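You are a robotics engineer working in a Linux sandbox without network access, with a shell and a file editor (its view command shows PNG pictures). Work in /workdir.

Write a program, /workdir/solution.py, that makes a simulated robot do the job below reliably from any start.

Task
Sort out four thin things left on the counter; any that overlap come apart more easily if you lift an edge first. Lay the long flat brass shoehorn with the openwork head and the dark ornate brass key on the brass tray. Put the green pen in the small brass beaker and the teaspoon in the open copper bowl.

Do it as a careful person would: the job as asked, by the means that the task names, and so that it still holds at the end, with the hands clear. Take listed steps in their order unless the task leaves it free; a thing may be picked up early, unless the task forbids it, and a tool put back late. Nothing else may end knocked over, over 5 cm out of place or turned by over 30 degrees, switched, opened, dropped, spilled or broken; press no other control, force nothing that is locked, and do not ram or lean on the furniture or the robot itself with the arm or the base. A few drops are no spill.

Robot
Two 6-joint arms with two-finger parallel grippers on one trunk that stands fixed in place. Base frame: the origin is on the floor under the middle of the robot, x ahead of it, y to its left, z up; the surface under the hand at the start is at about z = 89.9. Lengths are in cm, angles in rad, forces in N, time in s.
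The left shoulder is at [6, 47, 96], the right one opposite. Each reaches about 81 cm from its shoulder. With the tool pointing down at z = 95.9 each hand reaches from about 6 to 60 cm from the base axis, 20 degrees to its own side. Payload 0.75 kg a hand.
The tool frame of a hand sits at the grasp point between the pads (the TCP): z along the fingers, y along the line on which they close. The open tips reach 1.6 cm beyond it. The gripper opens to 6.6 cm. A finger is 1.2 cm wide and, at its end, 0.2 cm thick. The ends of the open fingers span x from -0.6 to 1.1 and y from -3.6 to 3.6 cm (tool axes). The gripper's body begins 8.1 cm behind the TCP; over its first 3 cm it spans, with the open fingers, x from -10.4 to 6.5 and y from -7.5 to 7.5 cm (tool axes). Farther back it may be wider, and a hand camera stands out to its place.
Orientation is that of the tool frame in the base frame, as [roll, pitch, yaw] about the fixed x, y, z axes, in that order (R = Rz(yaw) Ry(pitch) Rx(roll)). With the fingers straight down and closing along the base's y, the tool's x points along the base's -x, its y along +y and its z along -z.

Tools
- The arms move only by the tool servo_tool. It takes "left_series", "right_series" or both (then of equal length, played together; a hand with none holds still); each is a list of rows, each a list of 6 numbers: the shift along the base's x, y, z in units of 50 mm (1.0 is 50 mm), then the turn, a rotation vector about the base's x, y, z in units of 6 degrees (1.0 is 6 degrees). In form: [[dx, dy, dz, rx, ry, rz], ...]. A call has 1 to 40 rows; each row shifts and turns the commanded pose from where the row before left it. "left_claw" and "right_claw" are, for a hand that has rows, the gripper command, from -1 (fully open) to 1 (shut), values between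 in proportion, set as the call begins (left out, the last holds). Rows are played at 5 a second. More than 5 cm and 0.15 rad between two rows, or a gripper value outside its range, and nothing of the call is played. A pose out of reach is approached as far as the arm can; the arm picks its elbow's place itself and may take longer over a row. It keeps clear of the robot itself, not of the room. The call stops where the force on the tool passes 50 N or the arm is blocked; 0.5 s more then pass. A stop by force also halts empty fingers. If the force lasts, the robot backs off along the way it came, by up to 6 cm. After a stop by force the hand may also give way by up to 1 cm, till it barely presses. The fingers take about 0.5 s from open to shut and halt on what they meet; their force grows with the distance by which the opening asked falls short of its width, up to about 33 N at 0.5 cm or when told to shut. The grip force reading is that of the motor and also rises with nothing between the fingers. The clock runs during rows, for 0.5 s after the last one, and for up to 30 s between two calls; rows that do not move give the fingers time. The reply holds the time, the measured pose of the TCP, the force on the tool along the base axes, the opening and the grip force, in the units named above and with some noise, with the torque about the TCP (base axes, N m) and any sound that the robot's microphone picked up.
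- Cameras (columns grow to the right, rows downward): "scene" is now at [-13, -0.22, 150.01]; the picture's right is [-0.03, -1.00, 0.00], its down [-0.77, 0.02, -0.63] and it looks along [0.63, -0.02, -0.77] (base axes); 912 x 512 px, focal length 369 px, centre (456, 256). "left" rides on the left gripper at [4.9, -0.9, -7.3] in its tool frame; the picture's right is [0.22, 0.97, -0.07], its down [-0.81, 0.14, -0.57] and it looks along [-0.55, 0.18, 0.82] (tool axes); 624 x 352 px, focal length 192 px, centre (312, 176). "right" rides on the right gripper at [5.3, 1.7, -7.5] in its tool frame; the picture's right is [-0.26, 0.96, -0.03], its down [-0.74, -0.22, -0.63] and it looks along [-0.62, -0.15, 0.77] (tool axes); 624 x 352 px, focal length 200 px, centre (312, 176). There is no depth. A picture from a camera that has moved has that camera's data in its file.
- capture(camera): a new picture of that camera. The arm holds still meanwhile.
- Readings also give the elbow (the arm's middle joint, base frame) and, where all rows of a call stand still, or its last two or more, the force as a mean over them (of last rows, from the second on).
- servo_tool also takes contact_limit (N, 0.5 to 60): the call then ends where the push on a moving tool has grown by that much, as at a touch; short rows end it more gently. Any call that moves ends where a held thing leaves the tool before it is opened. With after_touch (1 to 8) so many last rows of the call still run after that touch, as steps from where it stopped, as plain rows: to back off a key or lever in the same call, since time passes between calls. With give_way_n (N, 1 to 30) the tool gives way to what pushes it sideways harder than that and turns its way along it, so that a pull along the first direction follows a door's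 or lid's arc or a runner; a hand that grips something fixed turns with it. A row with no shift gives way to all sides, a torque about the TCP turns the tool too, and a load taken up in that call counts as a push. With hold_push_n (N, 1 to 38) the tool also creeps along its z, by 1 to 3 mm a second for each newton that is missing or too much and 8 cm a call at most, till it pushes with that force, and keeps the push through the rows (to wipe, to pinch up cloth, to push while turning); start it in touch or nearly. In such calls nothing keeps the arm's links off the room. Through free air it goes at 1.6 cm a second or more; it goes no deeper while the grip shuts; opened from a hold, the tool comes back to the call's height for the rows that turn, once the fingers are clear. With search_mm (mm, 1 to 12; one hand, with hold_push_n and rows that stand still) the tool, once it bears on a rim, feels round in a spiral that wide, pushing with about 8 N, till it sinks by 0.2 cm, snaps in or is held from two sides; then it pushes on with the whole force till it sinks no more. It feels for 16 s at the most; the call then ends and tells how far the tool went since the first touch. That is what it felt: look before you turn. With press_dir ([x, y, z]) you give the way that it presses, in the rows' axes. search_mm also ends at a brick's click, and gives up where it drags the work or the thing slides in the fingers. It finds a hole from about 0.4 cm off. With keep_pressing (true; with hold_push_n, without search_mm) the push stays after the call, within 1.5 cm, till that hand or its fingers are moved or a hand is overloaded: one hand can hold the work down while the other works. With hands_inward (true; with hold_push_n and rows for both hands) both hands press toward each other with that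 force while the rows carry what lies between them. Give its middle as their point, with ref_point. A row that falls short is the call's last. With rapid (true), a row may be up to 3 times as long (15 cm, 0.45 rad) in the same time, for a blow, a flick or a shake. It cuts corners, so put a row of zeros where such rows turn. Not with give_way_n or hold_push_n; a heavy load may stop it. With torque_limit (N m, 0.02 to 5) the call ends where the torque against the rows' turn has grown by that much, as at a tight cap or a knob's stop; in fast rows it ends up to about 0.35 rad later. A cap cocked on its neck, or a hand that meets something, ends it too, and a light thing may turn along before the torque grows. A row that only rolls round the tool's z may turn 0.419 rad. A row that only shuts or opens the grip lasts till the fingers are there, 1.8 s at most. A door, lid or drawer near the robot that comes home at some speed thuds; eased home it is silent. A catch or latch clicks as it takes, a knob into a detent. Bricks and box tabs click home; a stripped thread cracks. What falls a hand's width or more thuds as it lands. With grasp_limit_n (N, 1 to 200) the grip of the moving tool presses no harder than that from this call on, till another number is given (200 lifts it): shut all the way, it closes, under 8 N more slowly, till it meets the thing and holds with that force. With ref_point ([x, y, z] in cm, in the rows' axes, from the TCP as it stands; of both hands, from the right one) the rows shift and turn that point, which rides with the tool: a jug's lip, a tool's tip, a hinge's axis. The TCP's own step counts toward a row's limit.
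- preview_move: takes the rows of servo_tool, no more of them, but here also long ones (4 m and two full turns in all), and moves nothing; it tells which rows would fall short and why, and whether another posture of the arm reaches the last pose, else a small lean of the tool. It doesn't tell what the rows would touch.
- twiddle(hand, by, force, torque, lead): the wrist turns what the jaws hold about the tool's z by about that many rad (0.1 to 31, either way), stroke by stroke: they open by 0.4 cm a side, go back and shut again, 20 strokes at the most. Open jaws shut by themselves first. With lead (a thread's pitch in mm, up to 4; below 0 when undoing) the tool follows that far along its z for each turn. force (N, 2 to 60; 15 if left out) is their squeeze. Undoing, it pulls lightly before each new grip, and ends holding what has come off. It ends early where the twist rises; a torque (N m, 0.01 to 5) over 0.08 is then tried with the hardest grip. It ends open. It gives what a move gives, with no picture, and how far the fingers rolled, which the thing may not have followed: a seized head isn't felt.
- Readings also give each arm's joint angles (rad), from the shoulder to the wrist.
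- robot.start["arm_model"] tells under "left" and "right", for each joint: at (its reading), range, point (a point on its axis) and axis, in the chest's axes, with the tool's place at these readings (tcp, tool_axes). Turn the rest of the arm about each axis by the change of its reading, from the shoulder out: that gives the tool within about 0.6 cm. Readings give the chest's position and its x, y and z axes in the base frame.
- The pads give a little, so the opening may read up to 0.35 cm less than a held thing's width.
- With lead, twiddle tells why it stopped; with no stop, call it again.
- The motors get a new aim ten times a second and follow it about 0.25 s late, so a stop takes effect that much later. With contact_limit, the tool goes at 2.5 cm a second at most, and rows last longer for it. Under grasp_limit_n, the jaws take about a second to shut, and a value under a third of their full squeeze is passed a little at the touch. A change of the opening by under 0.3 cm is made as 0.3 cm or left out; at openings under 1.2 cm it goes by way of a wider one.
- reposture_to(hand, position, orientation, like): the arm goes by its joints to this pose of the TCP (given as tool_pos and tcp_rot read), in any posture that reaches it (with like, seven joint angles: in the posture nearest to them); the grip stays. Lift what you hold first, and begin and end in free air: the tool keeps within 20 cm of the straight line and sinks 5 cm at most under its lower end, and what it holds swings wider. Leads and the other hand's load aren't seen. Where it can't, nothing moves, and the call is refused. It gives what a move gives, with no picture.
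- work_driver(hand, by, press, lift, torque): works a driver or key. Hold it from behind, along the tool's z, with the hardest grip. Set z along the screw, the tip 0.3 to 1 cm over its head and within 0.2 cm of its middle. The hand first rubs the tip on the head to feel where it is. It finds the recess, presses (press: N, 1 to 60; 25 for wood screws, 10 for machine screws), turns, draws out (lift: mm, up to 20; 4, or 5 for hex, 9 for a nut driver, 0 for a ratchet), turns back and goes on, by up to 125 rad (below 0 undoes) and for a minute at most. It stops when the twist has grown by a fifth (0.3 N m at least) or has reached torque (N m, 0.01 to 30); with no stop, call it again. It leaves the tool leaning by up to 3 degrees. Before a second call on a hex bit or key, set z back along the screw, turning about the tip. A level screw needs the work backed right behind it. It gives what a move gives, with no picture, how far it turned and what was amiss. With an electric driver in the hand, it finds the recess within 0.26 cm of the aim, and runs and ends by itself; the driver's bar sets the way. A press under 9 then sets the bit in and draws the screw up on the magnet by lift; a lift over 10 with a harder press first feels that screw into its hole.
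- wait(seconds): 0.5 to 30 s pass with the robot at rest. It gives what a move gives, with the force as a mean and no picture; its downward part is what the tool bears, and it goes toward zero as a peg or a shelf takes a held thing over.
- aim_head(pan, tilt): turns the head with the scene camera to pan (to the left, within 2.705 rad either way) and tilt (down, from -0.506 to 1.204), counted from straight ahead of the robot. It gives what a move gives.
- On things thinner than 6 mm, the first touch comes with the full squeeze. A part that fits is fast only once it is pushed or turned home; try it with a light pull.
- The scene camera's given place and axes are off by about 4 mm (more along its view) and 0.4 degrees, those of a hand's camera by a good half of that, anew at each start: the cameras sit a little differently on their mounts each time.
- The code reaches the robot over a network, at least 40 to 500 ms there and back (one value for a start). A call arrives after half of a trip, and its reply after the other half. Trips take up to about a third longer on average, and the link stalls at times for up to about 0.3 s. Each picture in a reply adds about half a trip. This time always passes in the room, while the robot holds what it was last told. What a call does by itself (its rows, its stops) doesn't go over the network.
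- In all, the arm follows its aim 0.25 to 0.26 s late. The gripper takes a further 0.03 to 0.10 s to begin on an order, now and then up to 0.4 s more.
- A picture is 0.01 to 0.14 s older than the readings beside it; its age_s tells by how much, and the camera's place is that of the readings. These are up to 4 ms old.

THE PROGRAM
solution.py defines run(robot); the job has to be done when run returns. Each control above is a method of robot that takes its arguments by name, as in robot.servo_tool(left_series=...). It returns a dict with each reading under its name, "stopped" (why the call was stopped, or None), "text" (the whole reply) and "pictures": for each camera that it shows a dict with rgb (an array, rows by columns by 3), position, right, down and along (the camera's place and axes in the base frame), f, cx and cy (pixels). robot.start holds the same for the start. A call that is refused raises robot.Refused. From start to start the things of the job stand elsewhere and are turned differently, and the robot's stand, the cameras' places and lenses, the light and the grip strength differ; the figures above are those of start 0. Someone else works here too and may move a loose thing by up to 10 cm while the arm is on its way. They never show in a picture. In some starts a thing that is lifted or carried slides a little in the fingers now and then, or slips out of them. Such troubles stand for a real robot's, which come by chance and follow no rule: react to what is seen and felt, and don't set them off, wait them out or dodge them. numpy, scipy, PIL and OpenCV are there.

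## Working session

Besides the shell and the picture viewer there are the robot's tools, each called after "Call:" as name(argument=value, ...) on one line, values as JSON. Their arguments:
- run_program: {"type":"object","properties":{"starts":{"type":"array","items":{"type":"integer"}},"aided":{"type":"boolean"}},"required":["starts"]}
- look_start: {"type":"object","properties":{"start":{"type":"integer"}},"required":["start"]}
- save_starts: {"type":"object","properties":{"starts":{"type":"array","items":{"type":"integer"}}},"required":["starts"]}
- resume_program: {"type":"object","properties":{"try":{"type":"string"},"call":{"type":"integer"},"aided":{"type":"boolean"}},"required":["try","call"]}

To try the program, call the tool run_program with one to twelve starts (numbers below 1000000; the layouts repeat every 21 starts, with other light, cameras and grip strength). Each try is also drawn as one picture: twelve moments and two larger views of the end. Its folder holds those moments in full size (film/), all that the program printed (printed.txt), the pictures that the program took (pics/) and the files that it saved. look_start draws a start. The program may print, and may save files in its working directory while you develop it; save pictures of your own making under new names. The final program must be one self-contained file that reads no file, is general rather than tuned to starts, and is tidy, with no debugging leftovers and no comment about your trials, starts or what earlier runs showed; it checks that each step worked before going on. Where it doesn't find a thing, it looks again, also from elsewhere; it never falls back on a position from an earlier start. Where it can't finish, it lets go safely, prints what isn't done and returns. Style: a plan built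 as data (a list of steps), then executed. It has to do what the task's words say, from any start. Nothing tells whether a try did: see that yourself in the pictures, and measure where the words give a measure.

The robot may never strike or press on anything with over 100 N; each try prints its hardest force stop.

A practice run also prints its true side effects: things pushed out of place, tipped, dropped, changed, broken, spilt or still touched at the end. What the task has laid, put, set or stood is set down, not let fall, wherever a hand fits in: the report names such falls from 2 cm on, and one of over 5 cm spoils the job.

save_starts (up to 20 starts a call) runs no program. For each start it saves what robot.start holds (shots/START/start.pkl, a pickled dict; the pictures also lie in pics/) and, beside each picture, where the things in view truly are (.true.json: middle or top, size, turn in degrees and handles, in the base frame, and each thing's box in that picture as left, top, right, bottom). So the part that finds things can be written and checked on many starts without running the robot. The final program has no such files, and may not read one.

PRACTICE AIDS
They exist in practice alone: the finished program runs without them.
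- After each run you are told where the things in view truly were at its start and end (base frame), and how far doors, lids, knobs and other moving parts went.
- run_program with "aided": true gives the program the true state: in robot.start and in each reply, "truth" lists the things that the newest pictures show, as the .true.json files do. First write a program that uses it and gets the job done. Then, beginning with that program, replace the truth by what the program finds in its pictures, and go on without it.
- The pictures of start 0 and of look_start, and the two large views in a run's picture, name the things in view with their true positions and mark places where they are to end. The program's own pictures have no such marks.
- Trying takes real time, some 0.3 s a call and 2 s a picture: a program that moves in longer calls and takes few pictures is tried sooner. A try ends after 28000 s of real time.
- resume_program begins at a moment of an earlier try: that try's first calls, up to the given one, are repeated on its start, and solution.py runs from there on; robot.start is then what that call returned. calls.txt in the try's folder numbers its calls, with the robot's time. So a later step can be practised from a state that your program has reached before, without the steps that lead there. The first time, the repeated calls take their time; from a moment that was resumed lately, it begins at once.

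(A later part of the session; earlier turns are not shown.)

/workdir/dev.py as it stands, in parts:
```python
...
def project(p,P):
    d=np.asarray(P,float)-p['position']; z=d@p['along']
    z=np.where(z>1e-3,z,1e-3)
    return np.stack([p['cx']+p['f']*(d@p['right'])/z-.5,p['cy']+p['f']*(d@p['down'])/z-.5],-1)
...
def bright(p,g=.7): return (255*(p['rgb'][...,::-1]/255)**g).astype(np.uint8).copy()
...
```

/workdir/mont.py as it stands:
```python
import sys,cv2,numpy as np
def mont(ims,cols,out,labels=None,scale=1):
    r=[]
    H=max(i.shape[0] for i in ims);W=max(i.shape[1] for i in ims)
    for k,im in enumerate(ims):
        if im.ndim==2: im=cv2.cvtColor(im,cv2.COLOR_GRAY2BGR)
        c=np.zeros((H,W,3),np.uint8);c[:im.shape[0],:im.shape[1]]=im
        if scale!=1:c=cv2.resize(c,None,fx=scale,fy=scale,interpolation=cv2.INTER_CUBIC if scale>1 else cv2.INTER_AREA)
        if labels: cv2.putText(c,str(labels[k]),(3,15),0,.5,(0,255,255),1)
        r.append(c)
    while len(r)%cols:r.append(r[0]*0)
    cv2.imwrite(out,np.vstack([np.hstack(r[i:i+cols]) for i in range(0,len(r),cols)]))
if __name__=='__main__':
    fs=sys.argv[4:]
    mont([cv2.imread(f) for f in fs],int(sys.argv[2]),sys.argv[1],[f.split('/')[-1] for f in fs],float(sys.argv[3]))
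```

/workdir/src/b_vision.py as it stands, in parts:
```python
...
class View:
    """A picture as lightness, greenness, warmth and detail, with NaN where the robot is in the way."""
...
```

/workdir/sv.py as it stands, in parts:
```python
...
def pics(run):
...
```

Call:
run_program(starts=[49,46,185,24,166,117,155,174], aided=true)

```text
start 49: the program ran to its end; ended at 375 s after 219 calls; force stops 0; side effects: none; picture: runs/021_start49/film.png
truly, at the start (base frame, cm): brass big key middle [44.7, -10.7, 90.2], turned -86.0 degrees; tarnished brass tray middle [61.6, -11.7, 90.7], turned -96.0 degrees; teaspoon middle [50.4, 3.3, 90.7], turned -86.0 degrees; copper weighing bowl middle [63.7, 9.6, 92.5], turned 115.0 degrees; brass shoehorn middle [44.2, 1.6, 90.2], turned -6.0 degrees; pen middle [34.5, 17.0, 90.5], turned 16.0 degrees; brass beaker middle [61.2, 24.3, 93.7], turned -168.0 degrees
truly, at the end (base frame, cm): brass big key middle [58.2, -7.0, 90.5], turned -19.0 degrees; tarnished brass tray middle [61.7, -11.7, 90.7], turned -96.0 degrees; teaspoon middle [62.8, 7.9, 93.6], turned 60.0 degrees; copper weighing bowl middle [63.7, 9.6, 92.5], turned 115.0 degrees; brass shoehorn middle [62.1, -11.3, 90.8], turned -36.0 degrees; pen middle [61.8, 22.0, 97.0], turned 101.0 degrees; brass beaker middle [61.3, 24.0, 93.7], turned -168.0 degrees; coin middle [50.6, 76.5, 90.1], turned -86.0 degrees
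truly, parts that move: right stock cupboard door turns from 0 (shut) to 108 (open) degrees: 0 at the start, 0 to 0 on the way, 0 at the end; counter kettle bail turns from 0 (shut) to 70 (open) degrees: 0 at the start, 0 to 0 on the way, 0 at the end; left hot plate heat dial turns from 210 (shut) to 0 (open) degrees: 210 at the start, 210 to 210 on the way, 210 at the end; right hot plate heat dial turns from 210 (shut) to 0 (open) degrees: 210 at the start, 210 to 210 on the way, 210 at the end; counter pressure cooker yoke turns from 0 (shut) to 70 (open) degrees: 0 at the start, 0 to 0 on the way, 0 at the end; counter clamp spindle slides from 0 (shut) to 16 (open) mm: -0 at the start, -0 to -0 on the way, -0 at the end; shop scale tare button slides from 0 (shut) to 2 (open) mm: -0 at the start, -0 to -0 on the way, -0 at the end; counter pressure cooker clamp screw turns from 0 (shut) to 1080 (open) degrees: -0 at the start, -0 to -0 on the way, -0 at the end
The key: stopped in row 6 (right hand): the held thing left the tool; the commanded pose is now the measured one
Done: shoehorn to the tray
Done: key to the tray
Done: pen to the beaker
Done: teaspoon to the bowl

start 46: the program ran to its end; ended at 328 s after 197 calls; force stops 0; side effects: none; picture: runs/021_start46/film.png
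truly, at the start (base frame, cm): brass big key middle [42.9, -20.0, 90.5], turned -89.0 degrees; tarnished brass tray middle [61.6, -21.5, 91.0], turned -89.0 degrees; teaspoon middle [49.3, -6.3, 91.0], turned -89.0 degrees; copper weighing bowl middle [59.2, 4.2, 92.7], turned 7.0 degrees; brass shoehorn middle [43.1, -7.7, 90.5], turned -9.0 degrees; pen middle [28.9, 0.7, 90.7], turned -83.0 degrees; brass beaker middle [54.0, 28.2, 94.0], turned 165.0 degrees
truly, at the end (base frame, cm): brass big key middle [57.1, -17.8, 90.8], turned -9.0 degrees; tarnished brass tray middle [61.5, -22.0, 91.0], turned -88.0 degrees; teaspoon middle [60.5, 5.8, 93.8], turned -139.0 degrees; copper weighing bowl middle [59.2, 4.2, 92.7], turned 7.0 degrees; brass shoehorn middle [61.9, -21.6, 91.1], turned -28.0 degrees; pen middle [55.2, 26.4, 97.4], turned 115.0 degrees; brass beaker middle [54.0, 28.1, 94.0], turned 165.0 degrees; coin middle [53.5, 66.8, 90.4], turned -89.0 degrees; gift card middle [35.2, 79.9, 90.3], turned -9.0 degrees; coin middle [57.5, 67.4, 90.4], turned -89.0 degrees; guarantee card middle [64.0, -39.0, 90.4], turned 1.0 degrees; card reader cancel key middle [55.8, 75.0, 92.7], slid to -0.0 (shut 0.0, open 0.2); mug middle [66.5, -60.4, 95.0], turned 111.0 degrees
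truly, parts that move: card reader five key slides from 0 (shut) to 2 (open) mm: -0 at the start, -0 to -0 on the way, -0 at the end; card reader cancel key slides from 0 (shut) to 2 (open) mm: -0 at the start, -0 to -0 on the way, -0 at the end; shop scale tare button slides from 0 (shut) to 2 (open) mm: -0 at the start, -0 to -0 on the way, -0 at the end; left stock cupboard door turns from 0 (shut) to 108 (open) degrees: 0 at the start, 0 to 0 on the way, 0 at the end; counter kettle bail turns from 0 (shut) to 70 (open) degrees: -0 at the start, -0 to -0 on the way, -0 at the end; right stock cupboard door turns from 0 (shut) to 108 (open) degrees: 0 at the start, 0 to 0 on the way, 0 at the end; left hot plate heat dial turns from 210 (shut) to 0 (open) degrees: 210 at the start, 210 to 210 on the way, 210 at the end; counter pressure cooker yoke turns from 0 (shut) to 70 (open) degrees: 0 at the start, 0 to 0 on the way, 0 at the end
The pen: it is not where it was seen
Done: shoehorn to the tray
Done: key to the tray
Done: pen to the beaker
Done: teaspoon to the bowl

start 185: the program ran to its end; ended at 278 s after 187 calls; force stops 0; side effects: teaspoon was let fall 3 cm into its place; picture: runs/021_start185/film.png
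truly, at the start (base frame, cm): brass big key middle [42.2, -21.9, 91.0], turned -87.0 degrees; tarnished brass tray middle [60.3, -22.3, 91.5], turned -92.0 degrees; teaspoon middle [48.3, -8.1, 91.5], turned -87.0 degrees; copper weighing bowl middle [57.8, 0.1, 93.3], turned -26.0 degrees; brass shoehorn middle [42.1, -9.6, 91.0], turned -7.0 degrees; pen middle [33.2, 14.1, 91.3], turned 7.0 degrees; brass beaker middle [62.8, 13.7, 94.5], turned 144.0 degrees; coin middle [50.3, 65.1, 90.9], turned -87.0 degrees; coin middle [54.2, 65.8, 90.9], turned -87.0 degrees; card reader enter key middle [53.0, 70.1, 93.2], slid to -0.0 (shut 0.0, open 0.2); gift card middle [31.6, 77.6, 90.8], turned -7.0 degrees; card reader cancel key middle [52.3, 73.4, 93.2], slid to -0.0 (shut 0.0, open 0.2)
truly, at the end (base frame, cm): brass big key middle [56.6, -18.1, 91.3], turned -17.0 degrees; tarnished brass tray middle [60.3, -22.4, 91.5], turned -92.0 degrees; teaspoon middle [59.7, 1.9, 94.5], turned -128.0 degrees; copper weighing bowl middle [57.9, 0.1, 93.3], turned -26.0 degrees; brass shoehorn middle [60.7, -22.0, 91.6], turned -32.0 degrees; pen middle [63.0, 11.8, 97.9], turned 88.0 degrees; brass beaker middle [63.1, 13.8, 94.5], turned 145.0 degrees; coin middle [50.3, 65.1, 90.9], turned -87.0 degrees; coin middle [54.2, 65.8, 90.9], turned -87.0 degrees; gift card middle [31.6, 77.6, 90.8], turned -7.0 degrees; card reader enter key middle [53.0, 70.1, 93.2], slid to -0.0 (shut 0.0, open 0.2); card reader cancel key middle [52.3, 73.4, 93.2], slid to -0.0 (shut 0.0, open 0.2); guarantee card middle [64.0, -40.3, 90.9], turned 3.0 degrees; shop scale tare button middle [71.3, 40.7, 97.2], slid to -0.0 (shut 0.0, open 0.2); mug middle [67.1, -61.6, 95.5],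 turned 113.0 degrees
truly, parts that move: card reader enter key slides from 0 (shut) to 2 (open) mm: -0 at the start, -0 to -0 on the way, -0 at the end; card reader cancel key slides from 0 (shut) to 2 (open) mm: -0 at the start, -0 to -0 on the way, -0 at the end; shop scale tare button slides from 0 (shut) to 2 (open) mm: -0 at the start, -0 to -0 on the way, -0 at the end; right stock cupboard door turns from 0 (shut) to 108 (open) degrees: 0 at the start, 0 to 0 on the way, 0 at the end; counter kettle bail turns from 0 (shut) to 70 (open) degrees: -0 at the start, -0 to -0 on the way, -0 at the end; left hot plate heat dial turns from 210 (shut) to 0 (open) degrees: 210 at the start, 210 to 210 on the way, 210 at the end; left stock cupboard door turns from 0 (shut) to 108 (open) degrees: 0 at the start, 0 to 0 on the way, 0 at the end; counter pressure cooker yoke turns from 0 (shut) to 70 (open) degrees: 0 at the start, 0 to 0 on the way, 0 at the end
Done: shoehorn to the tray
Done: key to the tray
Done: pen to the beaker
Done: teaspoon to the bowl

start 24: the program ran to its end; ended at 318 s after 187 calls; force stops 0; side effects: teaspoon was let fall 2 cm into its place; picture: runs/021_start24/film.png
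truly, at the start (base frame, cm): brass big key middle [41.5, -16.3, 90.5], turned -91.0 degrees; tarnished brass tray middle [59.7, -17.6, 91.0], turned -95.0 degrees; teaspoon middle [48.5, -2.9, 90.9], turned -91.0 degrees; copper weighing bowl middle [60.2, 2.9, 92.7], turned -29.0 degrees; brass shoehorn middle [42.2, -4.0, 90.5], turned -11.0 degrees; pen middle [33.6, 2.2, 90.7], turned -119.0 degrees; brass beaker middle [50.4, 19.3, 94.0], turned -9.0 degrees; coin middle [55.8, 69.9, 90.3], turned -91.0 degrees
truly, at the end (base frame, cm): brass big key middle [56.5, -13.1, 90.8], turned -18.0 degrees; tarnished brass tray middle [59.6, -17.6, 91.0], turned -96.0 degrees; teaspoon middle [62.3, 4.1, 93.9], turned -145.0 degrees; copper weighing bowl middle [60.2, 2.9, 92.7], turned -29.0 degrees; brass shoehorn middle [59.9, -17.3, 91.0], turned -36.0 degrees; pen middle [52.9, 16.2, 97.3], turned 81.0 degrees; brass beaker middle [53.1, 18.2, 94.0], turned -9.0 degrees; mug middle [63.4, -57.7, 95.0], turned 109.0 degrees; guarantee card middle [61.8, -36.2, 90.3], turned -1.0 degrees; steel teapot lid middle [62.2, -72.7, 101.5], turned 29.0 degrees; coin middle [59.8, 70.4, 90.3], turned -91.0 degrees; gift card middle [38.0, 83.8, 90.3], turned -11.0 degrees; top right unit drawer middle [50.0, -65.5, 78.1], slid to 0.0 (shut 0.0, open 47.5)
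truly, parts that move: right stock cupboard door turns from 0 (shut) to 108 (open) degrees: 0 at the start, 0 to 0 on the way, 0 at the end; top right unit drawer slides from 0 (shut) to 475 (open) mm: 0 at the start, 0 to 0 on the way, 0 at the end; counter kettle bail turns from 0 (shut) to 70 (open) degrees: 0 at the start, 0 to 0 on the way, 0 at the end; left hot plate heat dial turns from 210 (shut) to 0 (open) degrees: 210 at the start, 210 to 210 on the way, 210 at the end; shop scale tare button slides from 0 (shut) to 2 (open) mm: -0 at the start, -0 to -0 on the way, -0 at the end; counter pressure cooker yoke turns from 0 (shut) to 70 (open) degrees: 0 at the start, 0 to 0 on the way, 0 at the end; counter clamp spindle slides from 0 (shut) to 16 (open) mm: -0 at the start, -0 to -0 on the way, -0 at the end
Done: shoehorn to the tray
Done: key to the tray
Done: pen to the beaker
Done: teaspoon to the bowl

start 166: the program ran to its end; ended at 335 s after 181 calls; force stops 0; side effects: none; picture: runs/021_start166/film.png
truly, at the start (base frame, cm): brass big key middle [51.7, -30.6, 90.7], turned -84.0 degrees; tarnished brass tray middle [69.5, -29.3, 91.2], turned -92.0 degrees; teaspoon middle [57.0, -16.5, 91.2], turned -84.0 degrees; copper weighing bowl middle [66.2, -7.4, 92.9], turned -157.0 degrees; brass shoehorn middle [50.9, -18.3, 90.7], turned -4.0 degrees; pen middle [45.5, 3.8, 90.9], turned 68.0 degrees; brass beaker middle [62.8, 18.0, 94.2], turned 34.0 degrees; gift card middle [35.5, 68.2, 90.5], turned -4.0 degrees; coin middle [54.9, 56.7, 90.6], turned -84.0 degrees; card reader enter key middle [57.3, 61.9, 92.9], slid to -0.0 (shut 0.0, open 0.2); card reader cancel key middle [56.5, 65.1, 92.9],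 slid to -0.0 (shut 0.0, open 0.2); coin middle [58.8, 57.7, 90.6], turned -84.0 degrees; card reader five key middle [60.0, 64.3, 93.5], slid to -0.0 (shut 0.0, open 0.2)
truly, at the end (base frame, cm): brass big key middle [65.1, -24.3, 91.0], turned -14.0 degrees; tarnished brass tray middle [69.1, -29.1, 91.2], turned -93.0 degrees; teaspoon middle [67.4, -5.4, 94.1], turned -146.0 degrees; copper weighing bowl middle [66.2, -7.4, 92.9], turned -157.0 degrees; brass shoehorn middle [69.5, -28.6, 91.3], turned -33.0 degrees; pen middle [63.9, 16.1, 97.6], turned -56.0 degrees; brass beaker middle [62.8, 17.9, 94.2], turned 34.0 degrees; gift card middle [35.5, 68.2, 90.5], turned -4.0 degrees; coin middle [54.9, 56.7, 90.6], turned -84.0 degrees; coin middle [58.8, 57.7, 90.6], turned -84.0 degrees
truly, parts that move: card reader enter key slides from 0 (shut) to 2 (open) mm: -0 at the start, -0 to -0 on the way, -0 at the end; card reader cancel key slides from 0 (shut) to 2 (open) mm: -0 at the start, -0 to -0 on the way, -0 at the end; card reader five key slides from 0 (shut) to 2 (open) mm: -0 at the start, -0 to -0 on the way, -0 at the end; right stock cupboard door turns from 0 (shut) to 108 (open) degrees: 0 at the start, 0 to 0 on the way, 0 at the end; counter kettle bail turns from 0 (shut) to 70 (open) degrees: 0 at the start, 0 to 0 on the way, 0 at the end; left hot plate heat dial turns from 210 (shut) to 0 (open) degrees: 210 at the start, 210 to 210 on the way, 210 at the end; shop scale tare button slides from 0 (shut) to 2 (open) mm: -0 at the start, -0 to -0 on the way, -0 at the end; left stock cupboard door turns from 0 (shut) to 108 (open) degrees: 0 at the start, 0 to 0 on the way, 0 at the end
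Done: shoehorn to the tray
Done: key to the tray
Done: pen to the beaker
Done: teaspoon to the bowl

start 117: the program ran to its end; ended at 318 s after 193 calls; force stops 0; side effects: teaspoon was let fall 3 cm into its place; picture: runs/021_start117/film.png
truly, at the start (base frame, cm): brass big key middle [41.0, -18.3, 90.3], turned -90.0 degrees; tarnished brass tray middle [59.5, -21.1, 90.8], turned -90.0 degrees; teaspoon middle [47.7, -4.8, 90.8], turned -90.0 degrees; copper weighing bowl middle [60.0, 4.5, 92.6], turned -167.0 degrees; brass shoehorn middle [41.4, -6.0, 90.3], turned -10.0 degrees; pen middle [40.8, 8.5, 90.6], turned -15.0 degrees; brass beaker middle [54.1, 20.7, 93.8], turned -72.0 degrees; coin middle [53.2, 68.3, 90.2], turned -90.0 degrees; coin middle [57.2, 68.8, 90.2], turned -90.0 degrees; gift card middle [35.2, 81.7, 90.1], turned -10.0 degrees; card reader enter key middle [56.2, 73.1, 92.5], slid to -0.0 (shut 0.0, open 0.2)
truly, at the end (base frame, cm): brass big key middle [56.2, -16.8, 90.6], turned -1.0 degrees; tarnished brass tray middle [59.4, -21.1, 90.8], turned -91.0 degrees; teaspoon middle [60.6, 6.3, 93.7], turned -120.0 degrees; copper weighing bowl middle [59.9, 4.4, 92.6], turned -167.0 degrees; brass shoehorn middle [59.8, -20.6, 90.9], turned -31.0 degrees; pen middle [54.4, 18.7, 97.2], turned 87.0 degrees; brass beaker middle [54.1, 20.7, 93.8], turned -72.0 degrees; coin middle [53.2, 68.3, 90.2], turned -90.0 degrees; guarantee card middle [61.8, -37.7, 90.2], turned 0.0 degrees; mug middle [63.9, -59.2, 94.8], turned 110.0 degrees; coin middle [57.2, 68.8, 90.2], turned -90.0 degrees; gift card middle [35.2, 81.7, 90.1], turned -10.0 degrees; card reader enter key middle [56.2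, 73.1, 92.5], slid to -0.0 (shut 0.0, open 0.2); card reader cancel key middle [55.7, 76.4, 92.5], slid to -0.0 (shut 0.0, open 0.2); steel teapot lid middle [63.0, -74.2, 101.3], turned 30.0 degrees
truly, parts that move: card reader enter key slides from 0 (shut) to 2 (open) mm: -0 at the start, -0 to -0 on the way, -0 at the end; card reader cancel key slides from 0 (shut) to 2 (open) mm: -0 at the start, -0 to -0 on the way, -0 at the end; right stock cupboard door turns from 0 (shut) to 108 (open) degrees: 0 at the start, 0 to 0 on the way, 0 at the end; counter kettle bail turns from 0 (shut) to 70 (open) degrees: -0 at the start, -0 to -0 on the way, -0 at the end; left hot plate heat dial turns from 210 (shut) to 0 (open) degrees: 210 at the start, 210 to 210 on the way, 210 at the end; shop scale tare button slides from 0 (shut) to 2 (open) mm: -0 at the start, -0 to -0 on the way, -0 at the end; counter pressure cooker yoke turns from 0 (shut) to 70 (open) degrees: 0 at the start, 0 to 0 on the way, 0 at the end; counter clamp spindle slides from 0 (shut) to 16 (open) mm: -0 at the start, -0 to -0 on the way, -0 at the end
The key: it is not where it was seen
Done: shoehorn to the tray
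Done: key to the tray
Done: pen to the beaker
Done: teaspoon to the bowl

start 155: the program ran to its end; ended at 376 s after 201 calls; force stops 0; side effects: none; picture: runs/021_start155/film.png
truly, at the start (base frame, cm): brass big key middle [48.7, -27.6, 90.7], turned -83.0 degrees; tarnished brass tray middle [67.5, -27.5, 91.2], turned -83.0 degrees; teaspoon middle [53.9, -13.5, 91.1], turned -83.0 degrees; copper weighing bowl middle [60.2, -4.5, 92.9], turned -86.0 degrees; brass shoehorn middle [47.8, -15.3, 90.7], turned -3.0 degrees; pen middle [33.5, -6.0, 90.9], turned 84.0 degrees; brass beaker middle [66.3, 6.1, 94.2], turned 121.0 degrees; gift card middle [31.9, 71.1, 90.5], turned -3.0 degrees; coin middle [51.4, 59.7, 90.5], turned -83.0 degrees; card reader enter key middle [53.7, 64.9, 92.9], slid to -0.0 (shut 0.0, open 0.2); coin middle [55.3, 60.7, 90.5], turned -83.0 degrees; card reader cancel key middle [52.9, 68.1, 92.9], slid to -0.0 (shut 0.0, open 0.2); card reader five key middle [56.4, 67.3, 93.5], slid to -0.0 (shut 0.0, open 0.2)
truly, at the end (base frame, cm): brass big key middle [64.2, -32.4, 91.0], turned -163.0 degrees; tarnished brass tray middle [67.5, -27.4, 91.2], turned -83.0 degrees; teaspoon middle [61.3, -2.4, 94.1], turned -122.0 degrees; copper weighing bowl middle [60.2, -4.5, 92.9], turned -86.0 degrees; brass shoehorn middle [68.0, -27.9, 91.3], turned -144.0 degrees; pen middle [64.4, 5.3, 97.6], turned -149.0 degrees; brass beaker middle [66.3, 6.1, 94.2], turned 121.0 degrees; gift card middle [31.9, 71.1, 90.5], turned -3.0 degrees; coin middle [51.4, 59.7, 90.5], turned -83.0 degrees; coin middle [55.3, 60.7, 90.5], turned -83.0 degrees; card reader middle [60.4, 68.4, 93.1], turned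 -75.0 degrees
truly, parts that move: card reader enter key slides from 0 (shut) to 2 (open) mm: -0 at the start, -0 to -0 on the way, -0 at the end; card reader cancel key slides from 0 (shut) to 2 (open) mm: -0 at the start, -0 to -0 on the way, -0 at the end; card reader five key slides from 0 (shut) to 2 (open) mm: -0 at the start, -0 to -0 on the way, -0 at the end; right stock cupboard door turns from 0 (shut) to 108 (open) degrees: 0 at the start, 0 to 0 on the way, 0 at the end; counter kettle bail turns from 0 (shut) to 70 (open) degrees: 0 at the start, 0 to 0 on the way, 0 at the end; left hot plate heat dial turns from 210 (shut) to 0 (open) degrees: 210 at the start, 210 to 210 on the way, 210 at the end; counter pressure cooker yoke turns from 0 (shut) to 70 (open) degrees: 0 at the start, 0 to 0 on the way, 0 at the end; counter clamp spindle slides from 0 (shut) to 16 (open) mm: -0 at the start, -0 to -0 on the way, -0 at the end
The pen: no hand can reach it and take it there
Done: shoehorn to the tray
Done: key to the tray
Done: pen to the beaker
Done: teaspoon to the bowl

start 174: the program ran to its end; ended at 290 s after 180 calls; force stops 0; side effects: none; picture: runs/021_start174/film.png
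truly, at the start (base frame, cm): brass big key middle [44.9, -18.5, 90.4], turned -86.0 degrees; tarnished brass tray middle [62.6, -17.8, 90.9], turned -97.0 degrees; teaspoon middle [50.6, -4.5, 90.9], turned -86.0 degrees; copper weighing bowl middle [60.1, 5.8, 92.7], turned -133.0 degrees; brass shoehorn middle [44.5, -6.2, 90.5], turned -6.0 degrees; pen middle [33.5, 20.5, 90.7], turned 128.0 degrees; brass beaker middle [56.1, 18.8, 93.9], turned 72.0 degrees
truly, at the end (base frame, cm): brass big key middle [59.0, -13.2, 90.7], turned -21.0 degrees; tarnished brass tray middle [62.2, -17.9, 90.9], turned -99.0 degrees; teaspoon middle [61.7, 8.3, 94.0], turned -139.0 degrees; copper weighing bowl middle [60.1, 5.8, 92.7], turned -132.0 degrees; brass shoehorn middle [62.7, -17.5, 91.0], turned -39.0 degrees; pen middle [56.3, 16.9, 97.4], turned 91.0 degrees; brass beaker middle [56.1, 18.8, 93.9], turned 72.0 degrees; coin middle [50.9, 68.7, 90.3], turned -86.0 degrees; coin middle [54.8, 69.5, 90.3], turned 94.0 degrees; gift card middle [31.9, 80.8, 90.2], turned -6.0 degrees; guarantee card middle [67.1, -36.3, 90.3], turned 4.0 degrees
truly, parts that move: left stock cupboard door turns from 0 (shut) to 108 (open) degrees: 0 at the start, 0 to 0 on the way, 0 at the end; counter kettle bail turns from 0 (shut) to 70 (open) degrees: 0 at the start, 0 to 0 on the way, 0 at the end; left hot plate heat dial turns from 210 (shut) to 0 (open) degrees: 210 at the start, 210 to 210 on the way, 210 at the end; right stock cupboard door turns from 0 (shut) to 108 (open) degrees: 0 at the start, 0 to 0 on the way, 0 at the end; counter pressure cooker yoke turns from 0 (shut) to 70 (open) degrees: 0 at the start, 0 to 0 on the way, 0 at the end; counter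 clamp spindle slides from 0 (shut) to 16 (open) mm: -0 at the start, -0 to -0 on the way, -0 at the end; counter pressure cooker clamp screw turns from 0 (shut) to 1080 (open) degrees: -0 at the start, -0 to -0 on the way, -0 at the end; card reader enter key slides from 0 (shut) to 2 (open) mm: -0 at the start, -0 to -0 on the way, -0 at the end
Done: shoehorn to the tray
Done: key to the tray
Done: pen to the beaker
Done: teaspoon to the bowl
```

```bash
cd /workdir; rm -rf src_v21; cp -r src src_v21; ls runs | tail -22 | tr '\n' ' '; python3 rep.py 21 | cut -c1-330 | grep -v "shoehorn r>tray" | grep -v "^ #"
```

```text
014_start18 014_start22 014_start25 014_start40 015_start25 015_start42 015_start44 015_start45 015_start46 015_start47 015_start49 015_start50 015_start53 015_start54 021_start117 021_start155 021_start166 021_start174 021_start185 021_start24 021_start46 021_start49 == 21.117
   key r>tray c1.1 g-0.5 l-0 c2 s-1| 0.67 0.72 0.00 !!!take t116 it is not where it was seen 
   key r>tray c1.1 g-0.5 l1 c2 s-1| 0.66 0.73 0.53 0.49 0.47 e[-0. -0.  0.] w1.01 off[ 0.  -0.3] m0.44/0.2 m0.28/0.1 down dz0.1 sag-0.4 w1.01 err[-0.3  0.5  0.1] 
   pen l>beaker c1.7 g-2.6 l6 c-1 s+1| 0.41 0.48 0.52 0.51 0.50 e[-0.1  0.1  0. ] w0.90 off[ 0.6 -0.7] pen[0.5 0.5 1.5] H0.47 H0.44 pen[ 0.  -0.5  0.3] m0.72/0.2 m0.45/0.2 down dz0.0 sag0.3 w0.90 err[ 0.3 -0.6  0.5] 
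   teaspoon r>bowl c5.8 g0.3 l-5 c-12 s+1| 0.60 0.65 0.64 0.63 0.64 e[ 0. -0.  0.] w0.46 off[ 0.2 -0.4] m0.44/0.7 m0.30/0.8 down dz-0.1 sag-0.0 w0.46 err[-0.7  0.1  0.1] 
== 21.155
   key r>tray c1.2 g-0.5 l0 c-1 s-1| 0.65 0.73 0.47 0.43 0.39 e[ 0.2  0.2 -0. ] w0.88 off[0.9 0.3] m0.45/0.1 m0.36/0.2 down dz0.0 sag0.7 w0.88 err[ 0.3 -0.1 -0.3] 
   pen l>beaker c4.2 g2.6 l-13 c-5 s+1| 0.52 0.67 0.66 0.66 0.63 e[-0.1 -0.   0. ] w0.83 off[0.4 0.2] pen[ 0.7  0.7 -0.3] H0.13 pen[ 0.7  0.7 -0.3] m0.64/0.0 m0.46/0.1 down dz0.1 sag0.4 w0.83 err[ 0.9  0.7 -0. ]   
   teaspoon r>bowl c2.7 g0.3 l13 c3 s-1| 0.40 0.41 0.41 0.39 0.36 e[-0.1  0.   0.1] w0.49 off[0.2 1.2] m0.46/0.5 m0.28/0.1 down dz0.0 sag2.2 w0.49 err[-0.4  0.2 -0.7]  
== 21.166
   key r>tray c2.7 g-0.5 l-0 c2 s-1| 0.68 0.74 0.53 0.52 0.48 e[ 0.1 -0.1  0.1] w0.94 off[-0.4 -0.3] m0.36/0.4 m0.26/0.4 down dz-0.1 sag0.9 w0.94 err[-0.   0.5 -0.3] 
   pen l>beaker c2.9 g2.6 l14 c-4 s-1| 0.60 0.53 0.56 0.52 0.49 e[ 0.1 -0.   0.4] w0.86 off[-0.6 -0.6] pen[-0.9 -0.4 -1. ] H0.40 H0.41 pen[-0.2 -0.5  0. ] m0.65/0.1 m0.60/0.1 down dz0.0 sag0.4 w0.86 err[-0.3 -0.5  0. ] 
   teaspoon r>bowl c4.2 g0.3 l-8 c-12 s+1| 0.55 0.60 0.52 0.48 0.51 e[0.3 0.1 0. ] w0.50 off[-0.9 -0.1] m0.44/0.1 m0.35/0.2 down dz0.0 sag0.2 w0.50 err[-0.8  0.7 -0.1] 
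== 21.174
   key r>tray c2.6 g-0.5 l-7 c0 s-1| 0.61 0.71 0.47 0.41 0.28 e[-0.1 -0.1  0.1] w0.96 off[-0.4  0.1] m0.37/0.2 m0.22/0.3 down dz0.1 sag0.4 w0.96 err[-0.  -0.2  0.2] 
   pen l>beaker c1.7 g-2.6 l1 c4 s+1| 0.61 0.56 0.51 0.49 0.50 e[ 0. -0.  0.] w1.08 off[-0.5 -0.3] pen[ 1.3 -0.3  0.6] H0.39 pen[ 1.3 -0.3  0.6] m0.57/0.1 m0.44/0.9 down dz0.0 sag-0.1 w0.95 err[ 1.4 -0.2  0.6] 
   teaspoon r>bowl c7.1 g0.3 l-19 c-16 s+1| 0.63 0.67 0.50 0.47 0.60 e[-0.3  0.   0.3] w0.47 off[-0.7  0.2] m0.38/0.2 m0.27/0.4 down dz-0.1 sag0.5 w0.46 err[-0.4  0.5  0.2] 
== 21.185
   key r>tray c1.1 g-0.5 l5 c-1 s-1| 0.53 0.72 0.50 0.48 0.44 e[-0.   0.2  0. ] w0.97 off[-0.7 -0.6] m0.30/0.2 m0.26/72.3 down dz-0.1 sag1.0 w0.97 err[ 0.1 -0.3 -0.3] 
   pen l>beaker c1.9 g-2.6 l-1 c-0 s+1| 0.49 0.39 0.47 0.48 0.47 e[0. 0. 0.] w0.97 off[0.  0.4] pen[1.8 1.9 1.2] H0.38 H0.35 pen[1.7 0.4 0.5] m0.39/0.2 m0.30/0.4 down dz0.1 sag0.5 w0.97 err[1.6 0.2 0.5] 
   teaspoon r>bowl c3.9 g0.3 l-2 c-14 s+1| 0.58 0.72 0.64 0.56 0.68 e[-0.3  0.2 -0. ] w0.42 off[-0.4 -0.1] m0.49/0.2 m0.34/0.3 down dz-0.1 sag0.4 w0.42 err[ 0.6 -0.4  0.8] 
== 21.24
   key r>tray c1.7 g-0.5 l-0 c0 s-1| 0.69 0.73 0.51 0.45 0.42 e[-0.1  0.   0.2] w0.94 off[-0.1 -0.2] m0.39/0.2 m0.28/0.3 down dz-0.1 sag-0.0 w0.94 err[-0.  -0.1 -0.4] 
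   pen l>beaker c1.5 g-2.6 l7 c-2 s+1| 0.59 0.61 0.62 0.56 0.52 e[-0.2 -0.   0.5] w1.12 off[-0.8 -0.1] pen[-3.3  0.5 -1.7] H0.50 H0.45 pen[-1.9  0.1  0.1] m0.58/2.8 pen[ 0.4 -1.1  0.2] H0.37 H0.37 pen[ 0.8 -1.4  0.5] m0.56/0.0 m0.58/0.1 down dz0.1 sag0.0 w1.08 err[ 0.4 -1.3  0.8] beaker moved [ 2.7 -1.1]
   teaspoon r>bowl c5.9 g0.3 l-6 c-15 s+1| 0.55 0.63 0.49 0.46 0.49 e[ 0.4  0.1 -0.1] w0.49 off[ 0.  -0.3] m0.44/0.0 m0.32/0.4 down dz0.1 sag2.6 w0.49 err[ 0.  -0.5  0.4] 
== 21.46
   key r>tray c1.2 g-0.5 l1 c1 s-1| 0.65 0.72 0.51 0.46 0.42 e[-0.  -0.2 -0. ] w0.97 off[0.  0.6] m0.34/0.1 m0.24/0.0 down dz-0.1 sag0.0 w0.97 err[-0.4 -0.2 -0.3] 
   pen l>beaker c2.4 g-2.6 l-13 c-6 s-1| 0.63 0.72 0.05 !!!take t174 it is not where it was seen 
   pen l>beaker c1.7 g-2.6 l-13 c2 s-1| 0.62 0.71 0.71 0.70 0.70 e[-0.1  0.2  0. ] w1.07 off[0.7 2.4] pen[ 0.7  0.7 -1.7] H0.44 H0.36 H0.44 pen[ 1.8  0.1 -0.9] m0.69/0.4 m0.65/0.4 down dz0.8 sag-1.4 w1.05 err[ 1.2  0.  -0.5] 
   teaspoon l>bowl c6.8 g-2.2 l29 c-8 s+1| 0.72 0.61 0.63 0.64 0.60 e[-0.3 -0.3 -0.1] w0.17 off[0.9 1.7] m0.60/0.1 m0.47/0.3 down dz0.0 sag0.2 w0.17 err[-0.1  0.1  1.2] 
== 21.49
   key r>tray c5.0 g-0.5 l-7 c3 s-1| 0.66 0.72 0.45 0.45 0.43 e[ 0.1 -0.   0.2] w0.86 off[-0.5  1. ] !!!bring t149 the held thing left the tool; the 
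   key r>tray c4.8 g-0.5 l-7 c0 s-1| 0.57 0.72 0.55 0.42 0.41 e[-0.2 -0.1  0.1] w0.94 off[-0.5  1. ] m0.18/0.1 m0.18/31.7 down dz-0.0 sag0.6 w0.92 err[ 0.5  0.1 -0.6] 
   pen l>beaker c1.7 g-2.6 l5 c0 s+1| 0.39 0.58 0.53 0.51 0.47 e[ 0.4 -0.   0.1] w1.08 off[-0.2  0.1] pen[ 0.5 -0.5 -0.9] H0.46 H0.41 pen[ 0.1  0.2 -1.2] m0.59/0.2 m0.50/0.5 down dz0.8 sag-1.3 w1.06 err[ 0.   0.2 -0.3] 
   teaspoon l>bowl c6.5 g-2.2 l23 c-3 s+1| 0.64 0.57 0.46 0.48 0.43 e[-0.2 -0.1  0.2] w0.62 off[-0.7  0.9] m0.47/0.2 m0.22/0.8 down dz-0.2 sag1.9 w0.62 err[ 0.1  0.6 -0.4] 
```

```bash
cd /workdir; python3 rep.py 21.155 21.46 | grep "^ #" | cut -c1-250; cat trace.py; cat t15.py
```

```text
 #4 t6  co.39 be.62 bo.59 tr.62 pe.53A.53T.04 te.33A.08T.12 sh.67A.12T.17 ke.65A.19T.12  lev -0.40 [-0.24 -0.35]
 #21 t42  co.39 be.61 bo.57 tr.65 pe.52A.53T.04 te.39A.40T.11 sh.68A.68T.16 ke.64A.64T.14  lev 0.05 [-0.78 -0.23]
 #59 t114  co.40 be.62 bo.59 tr.54 pe.49A.49T.03 te.40A.41T.12 sh.48A.49T.52 ke.64A.64T.12  lev 0.05 [-0.65  0.46]
 #96 t171  co.39 be.64 bo.58 tr.48 pe.53A.53T.04 te.35A.35T.12 sh.48A.57T.52 ke.38A.38T.37  lev 0.05 [0.21 0.02]
 #150 t277  co.43 be.60 bo.57 tr.48 peV.03 pe.08A.08T.04 te.39A.40T.12 sh.49A.60T.52 ke.32A.34T.33 peV.02 pe.24A.25T.07 peV.04 pe.13A.13T.08  lev 0.05 [-0.4  -0.14] BAD pen [ 5.64 -5.36]
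 #157 t298  co.43 be.58 bo.57 tr.49 peV.03 pe.08A.08T.04 te.38A.40T.11 sh.49A.50T.53 ke.34A.34T.34 peV.10 pe.14A.13T.07  lev 0.05 [-0.39 -0.12]
 #201 t376  co.43 be.60 bo.56 tr.46 peV.03 pe.09A.12T.04 teV.41 te.15A.10T.07 sh.49A.60T.52 ke.34A.35T.34 peV.09 pe.12A.11T.07  lev 0.05 [-0.5   0.91]
 #4 t10  co.46 be.69 bo.61 tr.63 pe.64A.19T.02 te.72A.14T.04 sh.64A.65T.14 ke.62A.20T.16  lev -0.20 [ 0.31 -0.76]
 #22 t45  co.46 be.69 bo.60 tr.64 pe.64A.64T.04 te.72A.72T.21 sh.65A.65T.16 ke.62A.62T.11  lev 0.18 [-0.12 -0.7 ]
 #60 t103  co.45 be.68 bo.61 tr.56 pe.64A.64T.04 te.71A.71T.16 sh.49A.50T.57 ke.64A.65T.14  lev 0.18 [-0.15 -0.82]
 #97 t159  co.45 be.69 bo.60 tr.55 pe.64A.64T.04 te.72A.72T.16 sh.50A.48T.54 ke.42A.42T.42  lev 0.18 [-0.13 -0.26]
 #107 t184  co.49 be.68 bo.61 tr.56 pe.63A.63T.04 te.72A.72T.20 sh.49A.48T.55 ke.42A.42T.42  lev 0.18 [-0.11 -0.25]
 #157 t262  co.50 be.60 bo.61 tr.55 peV.26 pe.18A.11T.04 te.72A.72T.17 sh.49A.49T.54 ke.45A.45T.45  lev 0.18 [0.51 1.59] BAD beaker [1.17 1.87]
 #197 t327  co.49 be.60 bo.60 tr.53 peV.26 pe.20A.11T.04 teV.60 te.17A.21T.08 sh.49A.48T.55 ke.42A.42T.42  lev 0.18 [0.76 0.8 ]
from dev import *
import sys
run=sys.argv[1];t0,t1=map(float,sys.argv[2:4]);names=sys.argv[4:]
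L=loadlog(run);n=-1
for name,k,r in L:
    if name=='note': continue
    n+=1
    if name!='servo_tool' or not t0<=r['time']<=t1: continue
    h='left' if 'left_series' in k else 'right';rows=np.array(k[h+'_series'])
    print(n,r['time'],h[0],len(rows),rows.sum(0)[:3]*5,r[h+'_tool_pos'],'F',r[h+'_wrist_force'][2],'w',r[h+'_gripper_width'],[(t['centre'],t['yaw'],t['tilt']) for m in names for t in r.get('truth',[]) if NAMES.get(t['name'])==m],*[l for l in r['text'].split('\n') if not l.startswith(('left_','right_','chest','head','time',h+' joints','truth'))])
"""planner coverage when things are moved"""
from dev import *
import sys
rng=np.random.default_rng(1);N=int(sys.argv[1]);fails=Counter();tot=Counter();det=Counter();ex={}
def pts(n,p):
    if n in ITEMS: b=item_balls(n);return apply(p,b[:,:3])[:,:2],b[:,3]
    if n in WALLS: return p[None,:2,3],np.array([WALLS[n][-1][0]])
    g=np.column_stack(combinations(np.arange(-12,12.1,2),np.arange(-8,8.1,2),[0]));return apply(p,g)[:,:2],np.ones(len(g))
def free(P,n):
    a,ra=pts(n,P[n])
    if (a[:,0]+ra).max()>P['tray0'][0,3]+11 or a[:,0].min()<P['counter edge'][0,3]+1: return False
    return all((length(a[:,None]-b)-ra[:,None]-rb).min()>.3 for m in P if m not in(n,'counter edge','tray0') for b,rb in [pts(m,P[m])])
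for st in range(20):
    s=startshot(st);A=list(mkarms(s).values());P0={k:tpose(s,k) for k in s['truth']}
    P0['counter edge']=mkview(s).find('counter edge',lev(s)).pose
    W=World(lev(s),s['pic']['position']);W.poses=dict(P0);W.mark_ground();line='%2d'%st
    for step in PLAN:
        W.poses=dict(P0);r=plan_route(W,A,step,[]);g=P0[step.item]@r.grasp
        line+=' | %s>%s %.1f g%+.0f l%+3.0f c%+3.0f s%+.0f t%2.0f'%(r.arm.side[0],r.place[:2],r.cost,r.grip.x,np.degrees(np.arcsin(g[2,0])),np.degrees(np.arcsin(g[2,1])),r.grasp[0,0],np.degrees(np.arcsin(abs(r.spot[2,0]))))
        for n in step:
            for i in range(N):
                for _ in range(200):
                    a=rng.uniform(0,6.28);P=dict(P0);P[n]=shift(*rng.uniform(4,10)*np.array([np.cos(a),np.sin(a)]))@P0[n]@turn('z',rng.uniform(-20,20))
                    if free(dict(P,tray0=P0['tray']),n):break
                else: continue
                W.poses=P;key=(step.item,n);tot[key]+=1
                try: det[key]+=plan_route(W,A,step,[]).place=='counter'
                except Setback: fails[key]+=1;ex.setdefault(key,[]).append((st,*P[n][:2,3].round().astype(int).tolist(),int(heading(P[n]))))
        if step.place=='tray': P0[step.item]=shift(*r.spot[:2,3],lev(s))@turn('z',heading(r.spot))
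        else: del P0[step.item];W.filled.add(step.place)
    if len(sys.argv)>2: print(line)
for k in tot: print(k,tot[k],'fail',fails[k],'detour',det[k],ex.get(k,[])[:8])
```

```bash
cd /workdir; python3 - <<'E'
import sv
P=sv.pics('21.155');print([(n,s['cam']) for n,s in P.items() if n>120])
E
```

```text
[(121, 'left'), (122, 'scene'), (130, 'scene'), (131, 'left'), (138, 'scene'), (140, 'left'), (146, 'right'), (151, 'scene'), (153, 'right'), (159, 'scene'), (160, 'right'), (162, 'right'), (166, 'right'), (175, 'right'), (177, 'right'), (180, 'right'), (183, 'right'), (184, 'scene'), (187, 'scene'), (188, 'right'), (195, 'scene'), (197, 'right')]
```

```bash
cd /workdir; python3 sv.py 21.155 138 140 146 153 197; python3 - <<'E'
import sv
from dev import *
P=sv.pics('21.155');s=P[138];v=View(s['pic']);u=v.project(np.array(s['truth']['pen']['centre'])).astype(int)
z=cv2.imread('tmp/z.png');im=cv2.resize(bright(s['pic'])[u[1]-22:u[1]+22,u[0]-39:u[0]+39],(624,352),interpolation=cv2.INTER_CUBIC);z[352:704,1248:1872]=im;cv2.imwrite('tmp/z.png',z);print(s['truth']['pen'])
E
```

```text
{'name': 'pen', 'centre': [64.4, 5.3, 97.6], 'size': [14.2, 1.2, 1.0], 'yaw': -149.0, 'tilt': 65, 'foot_top_z': [91.2, 104.1]}
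```

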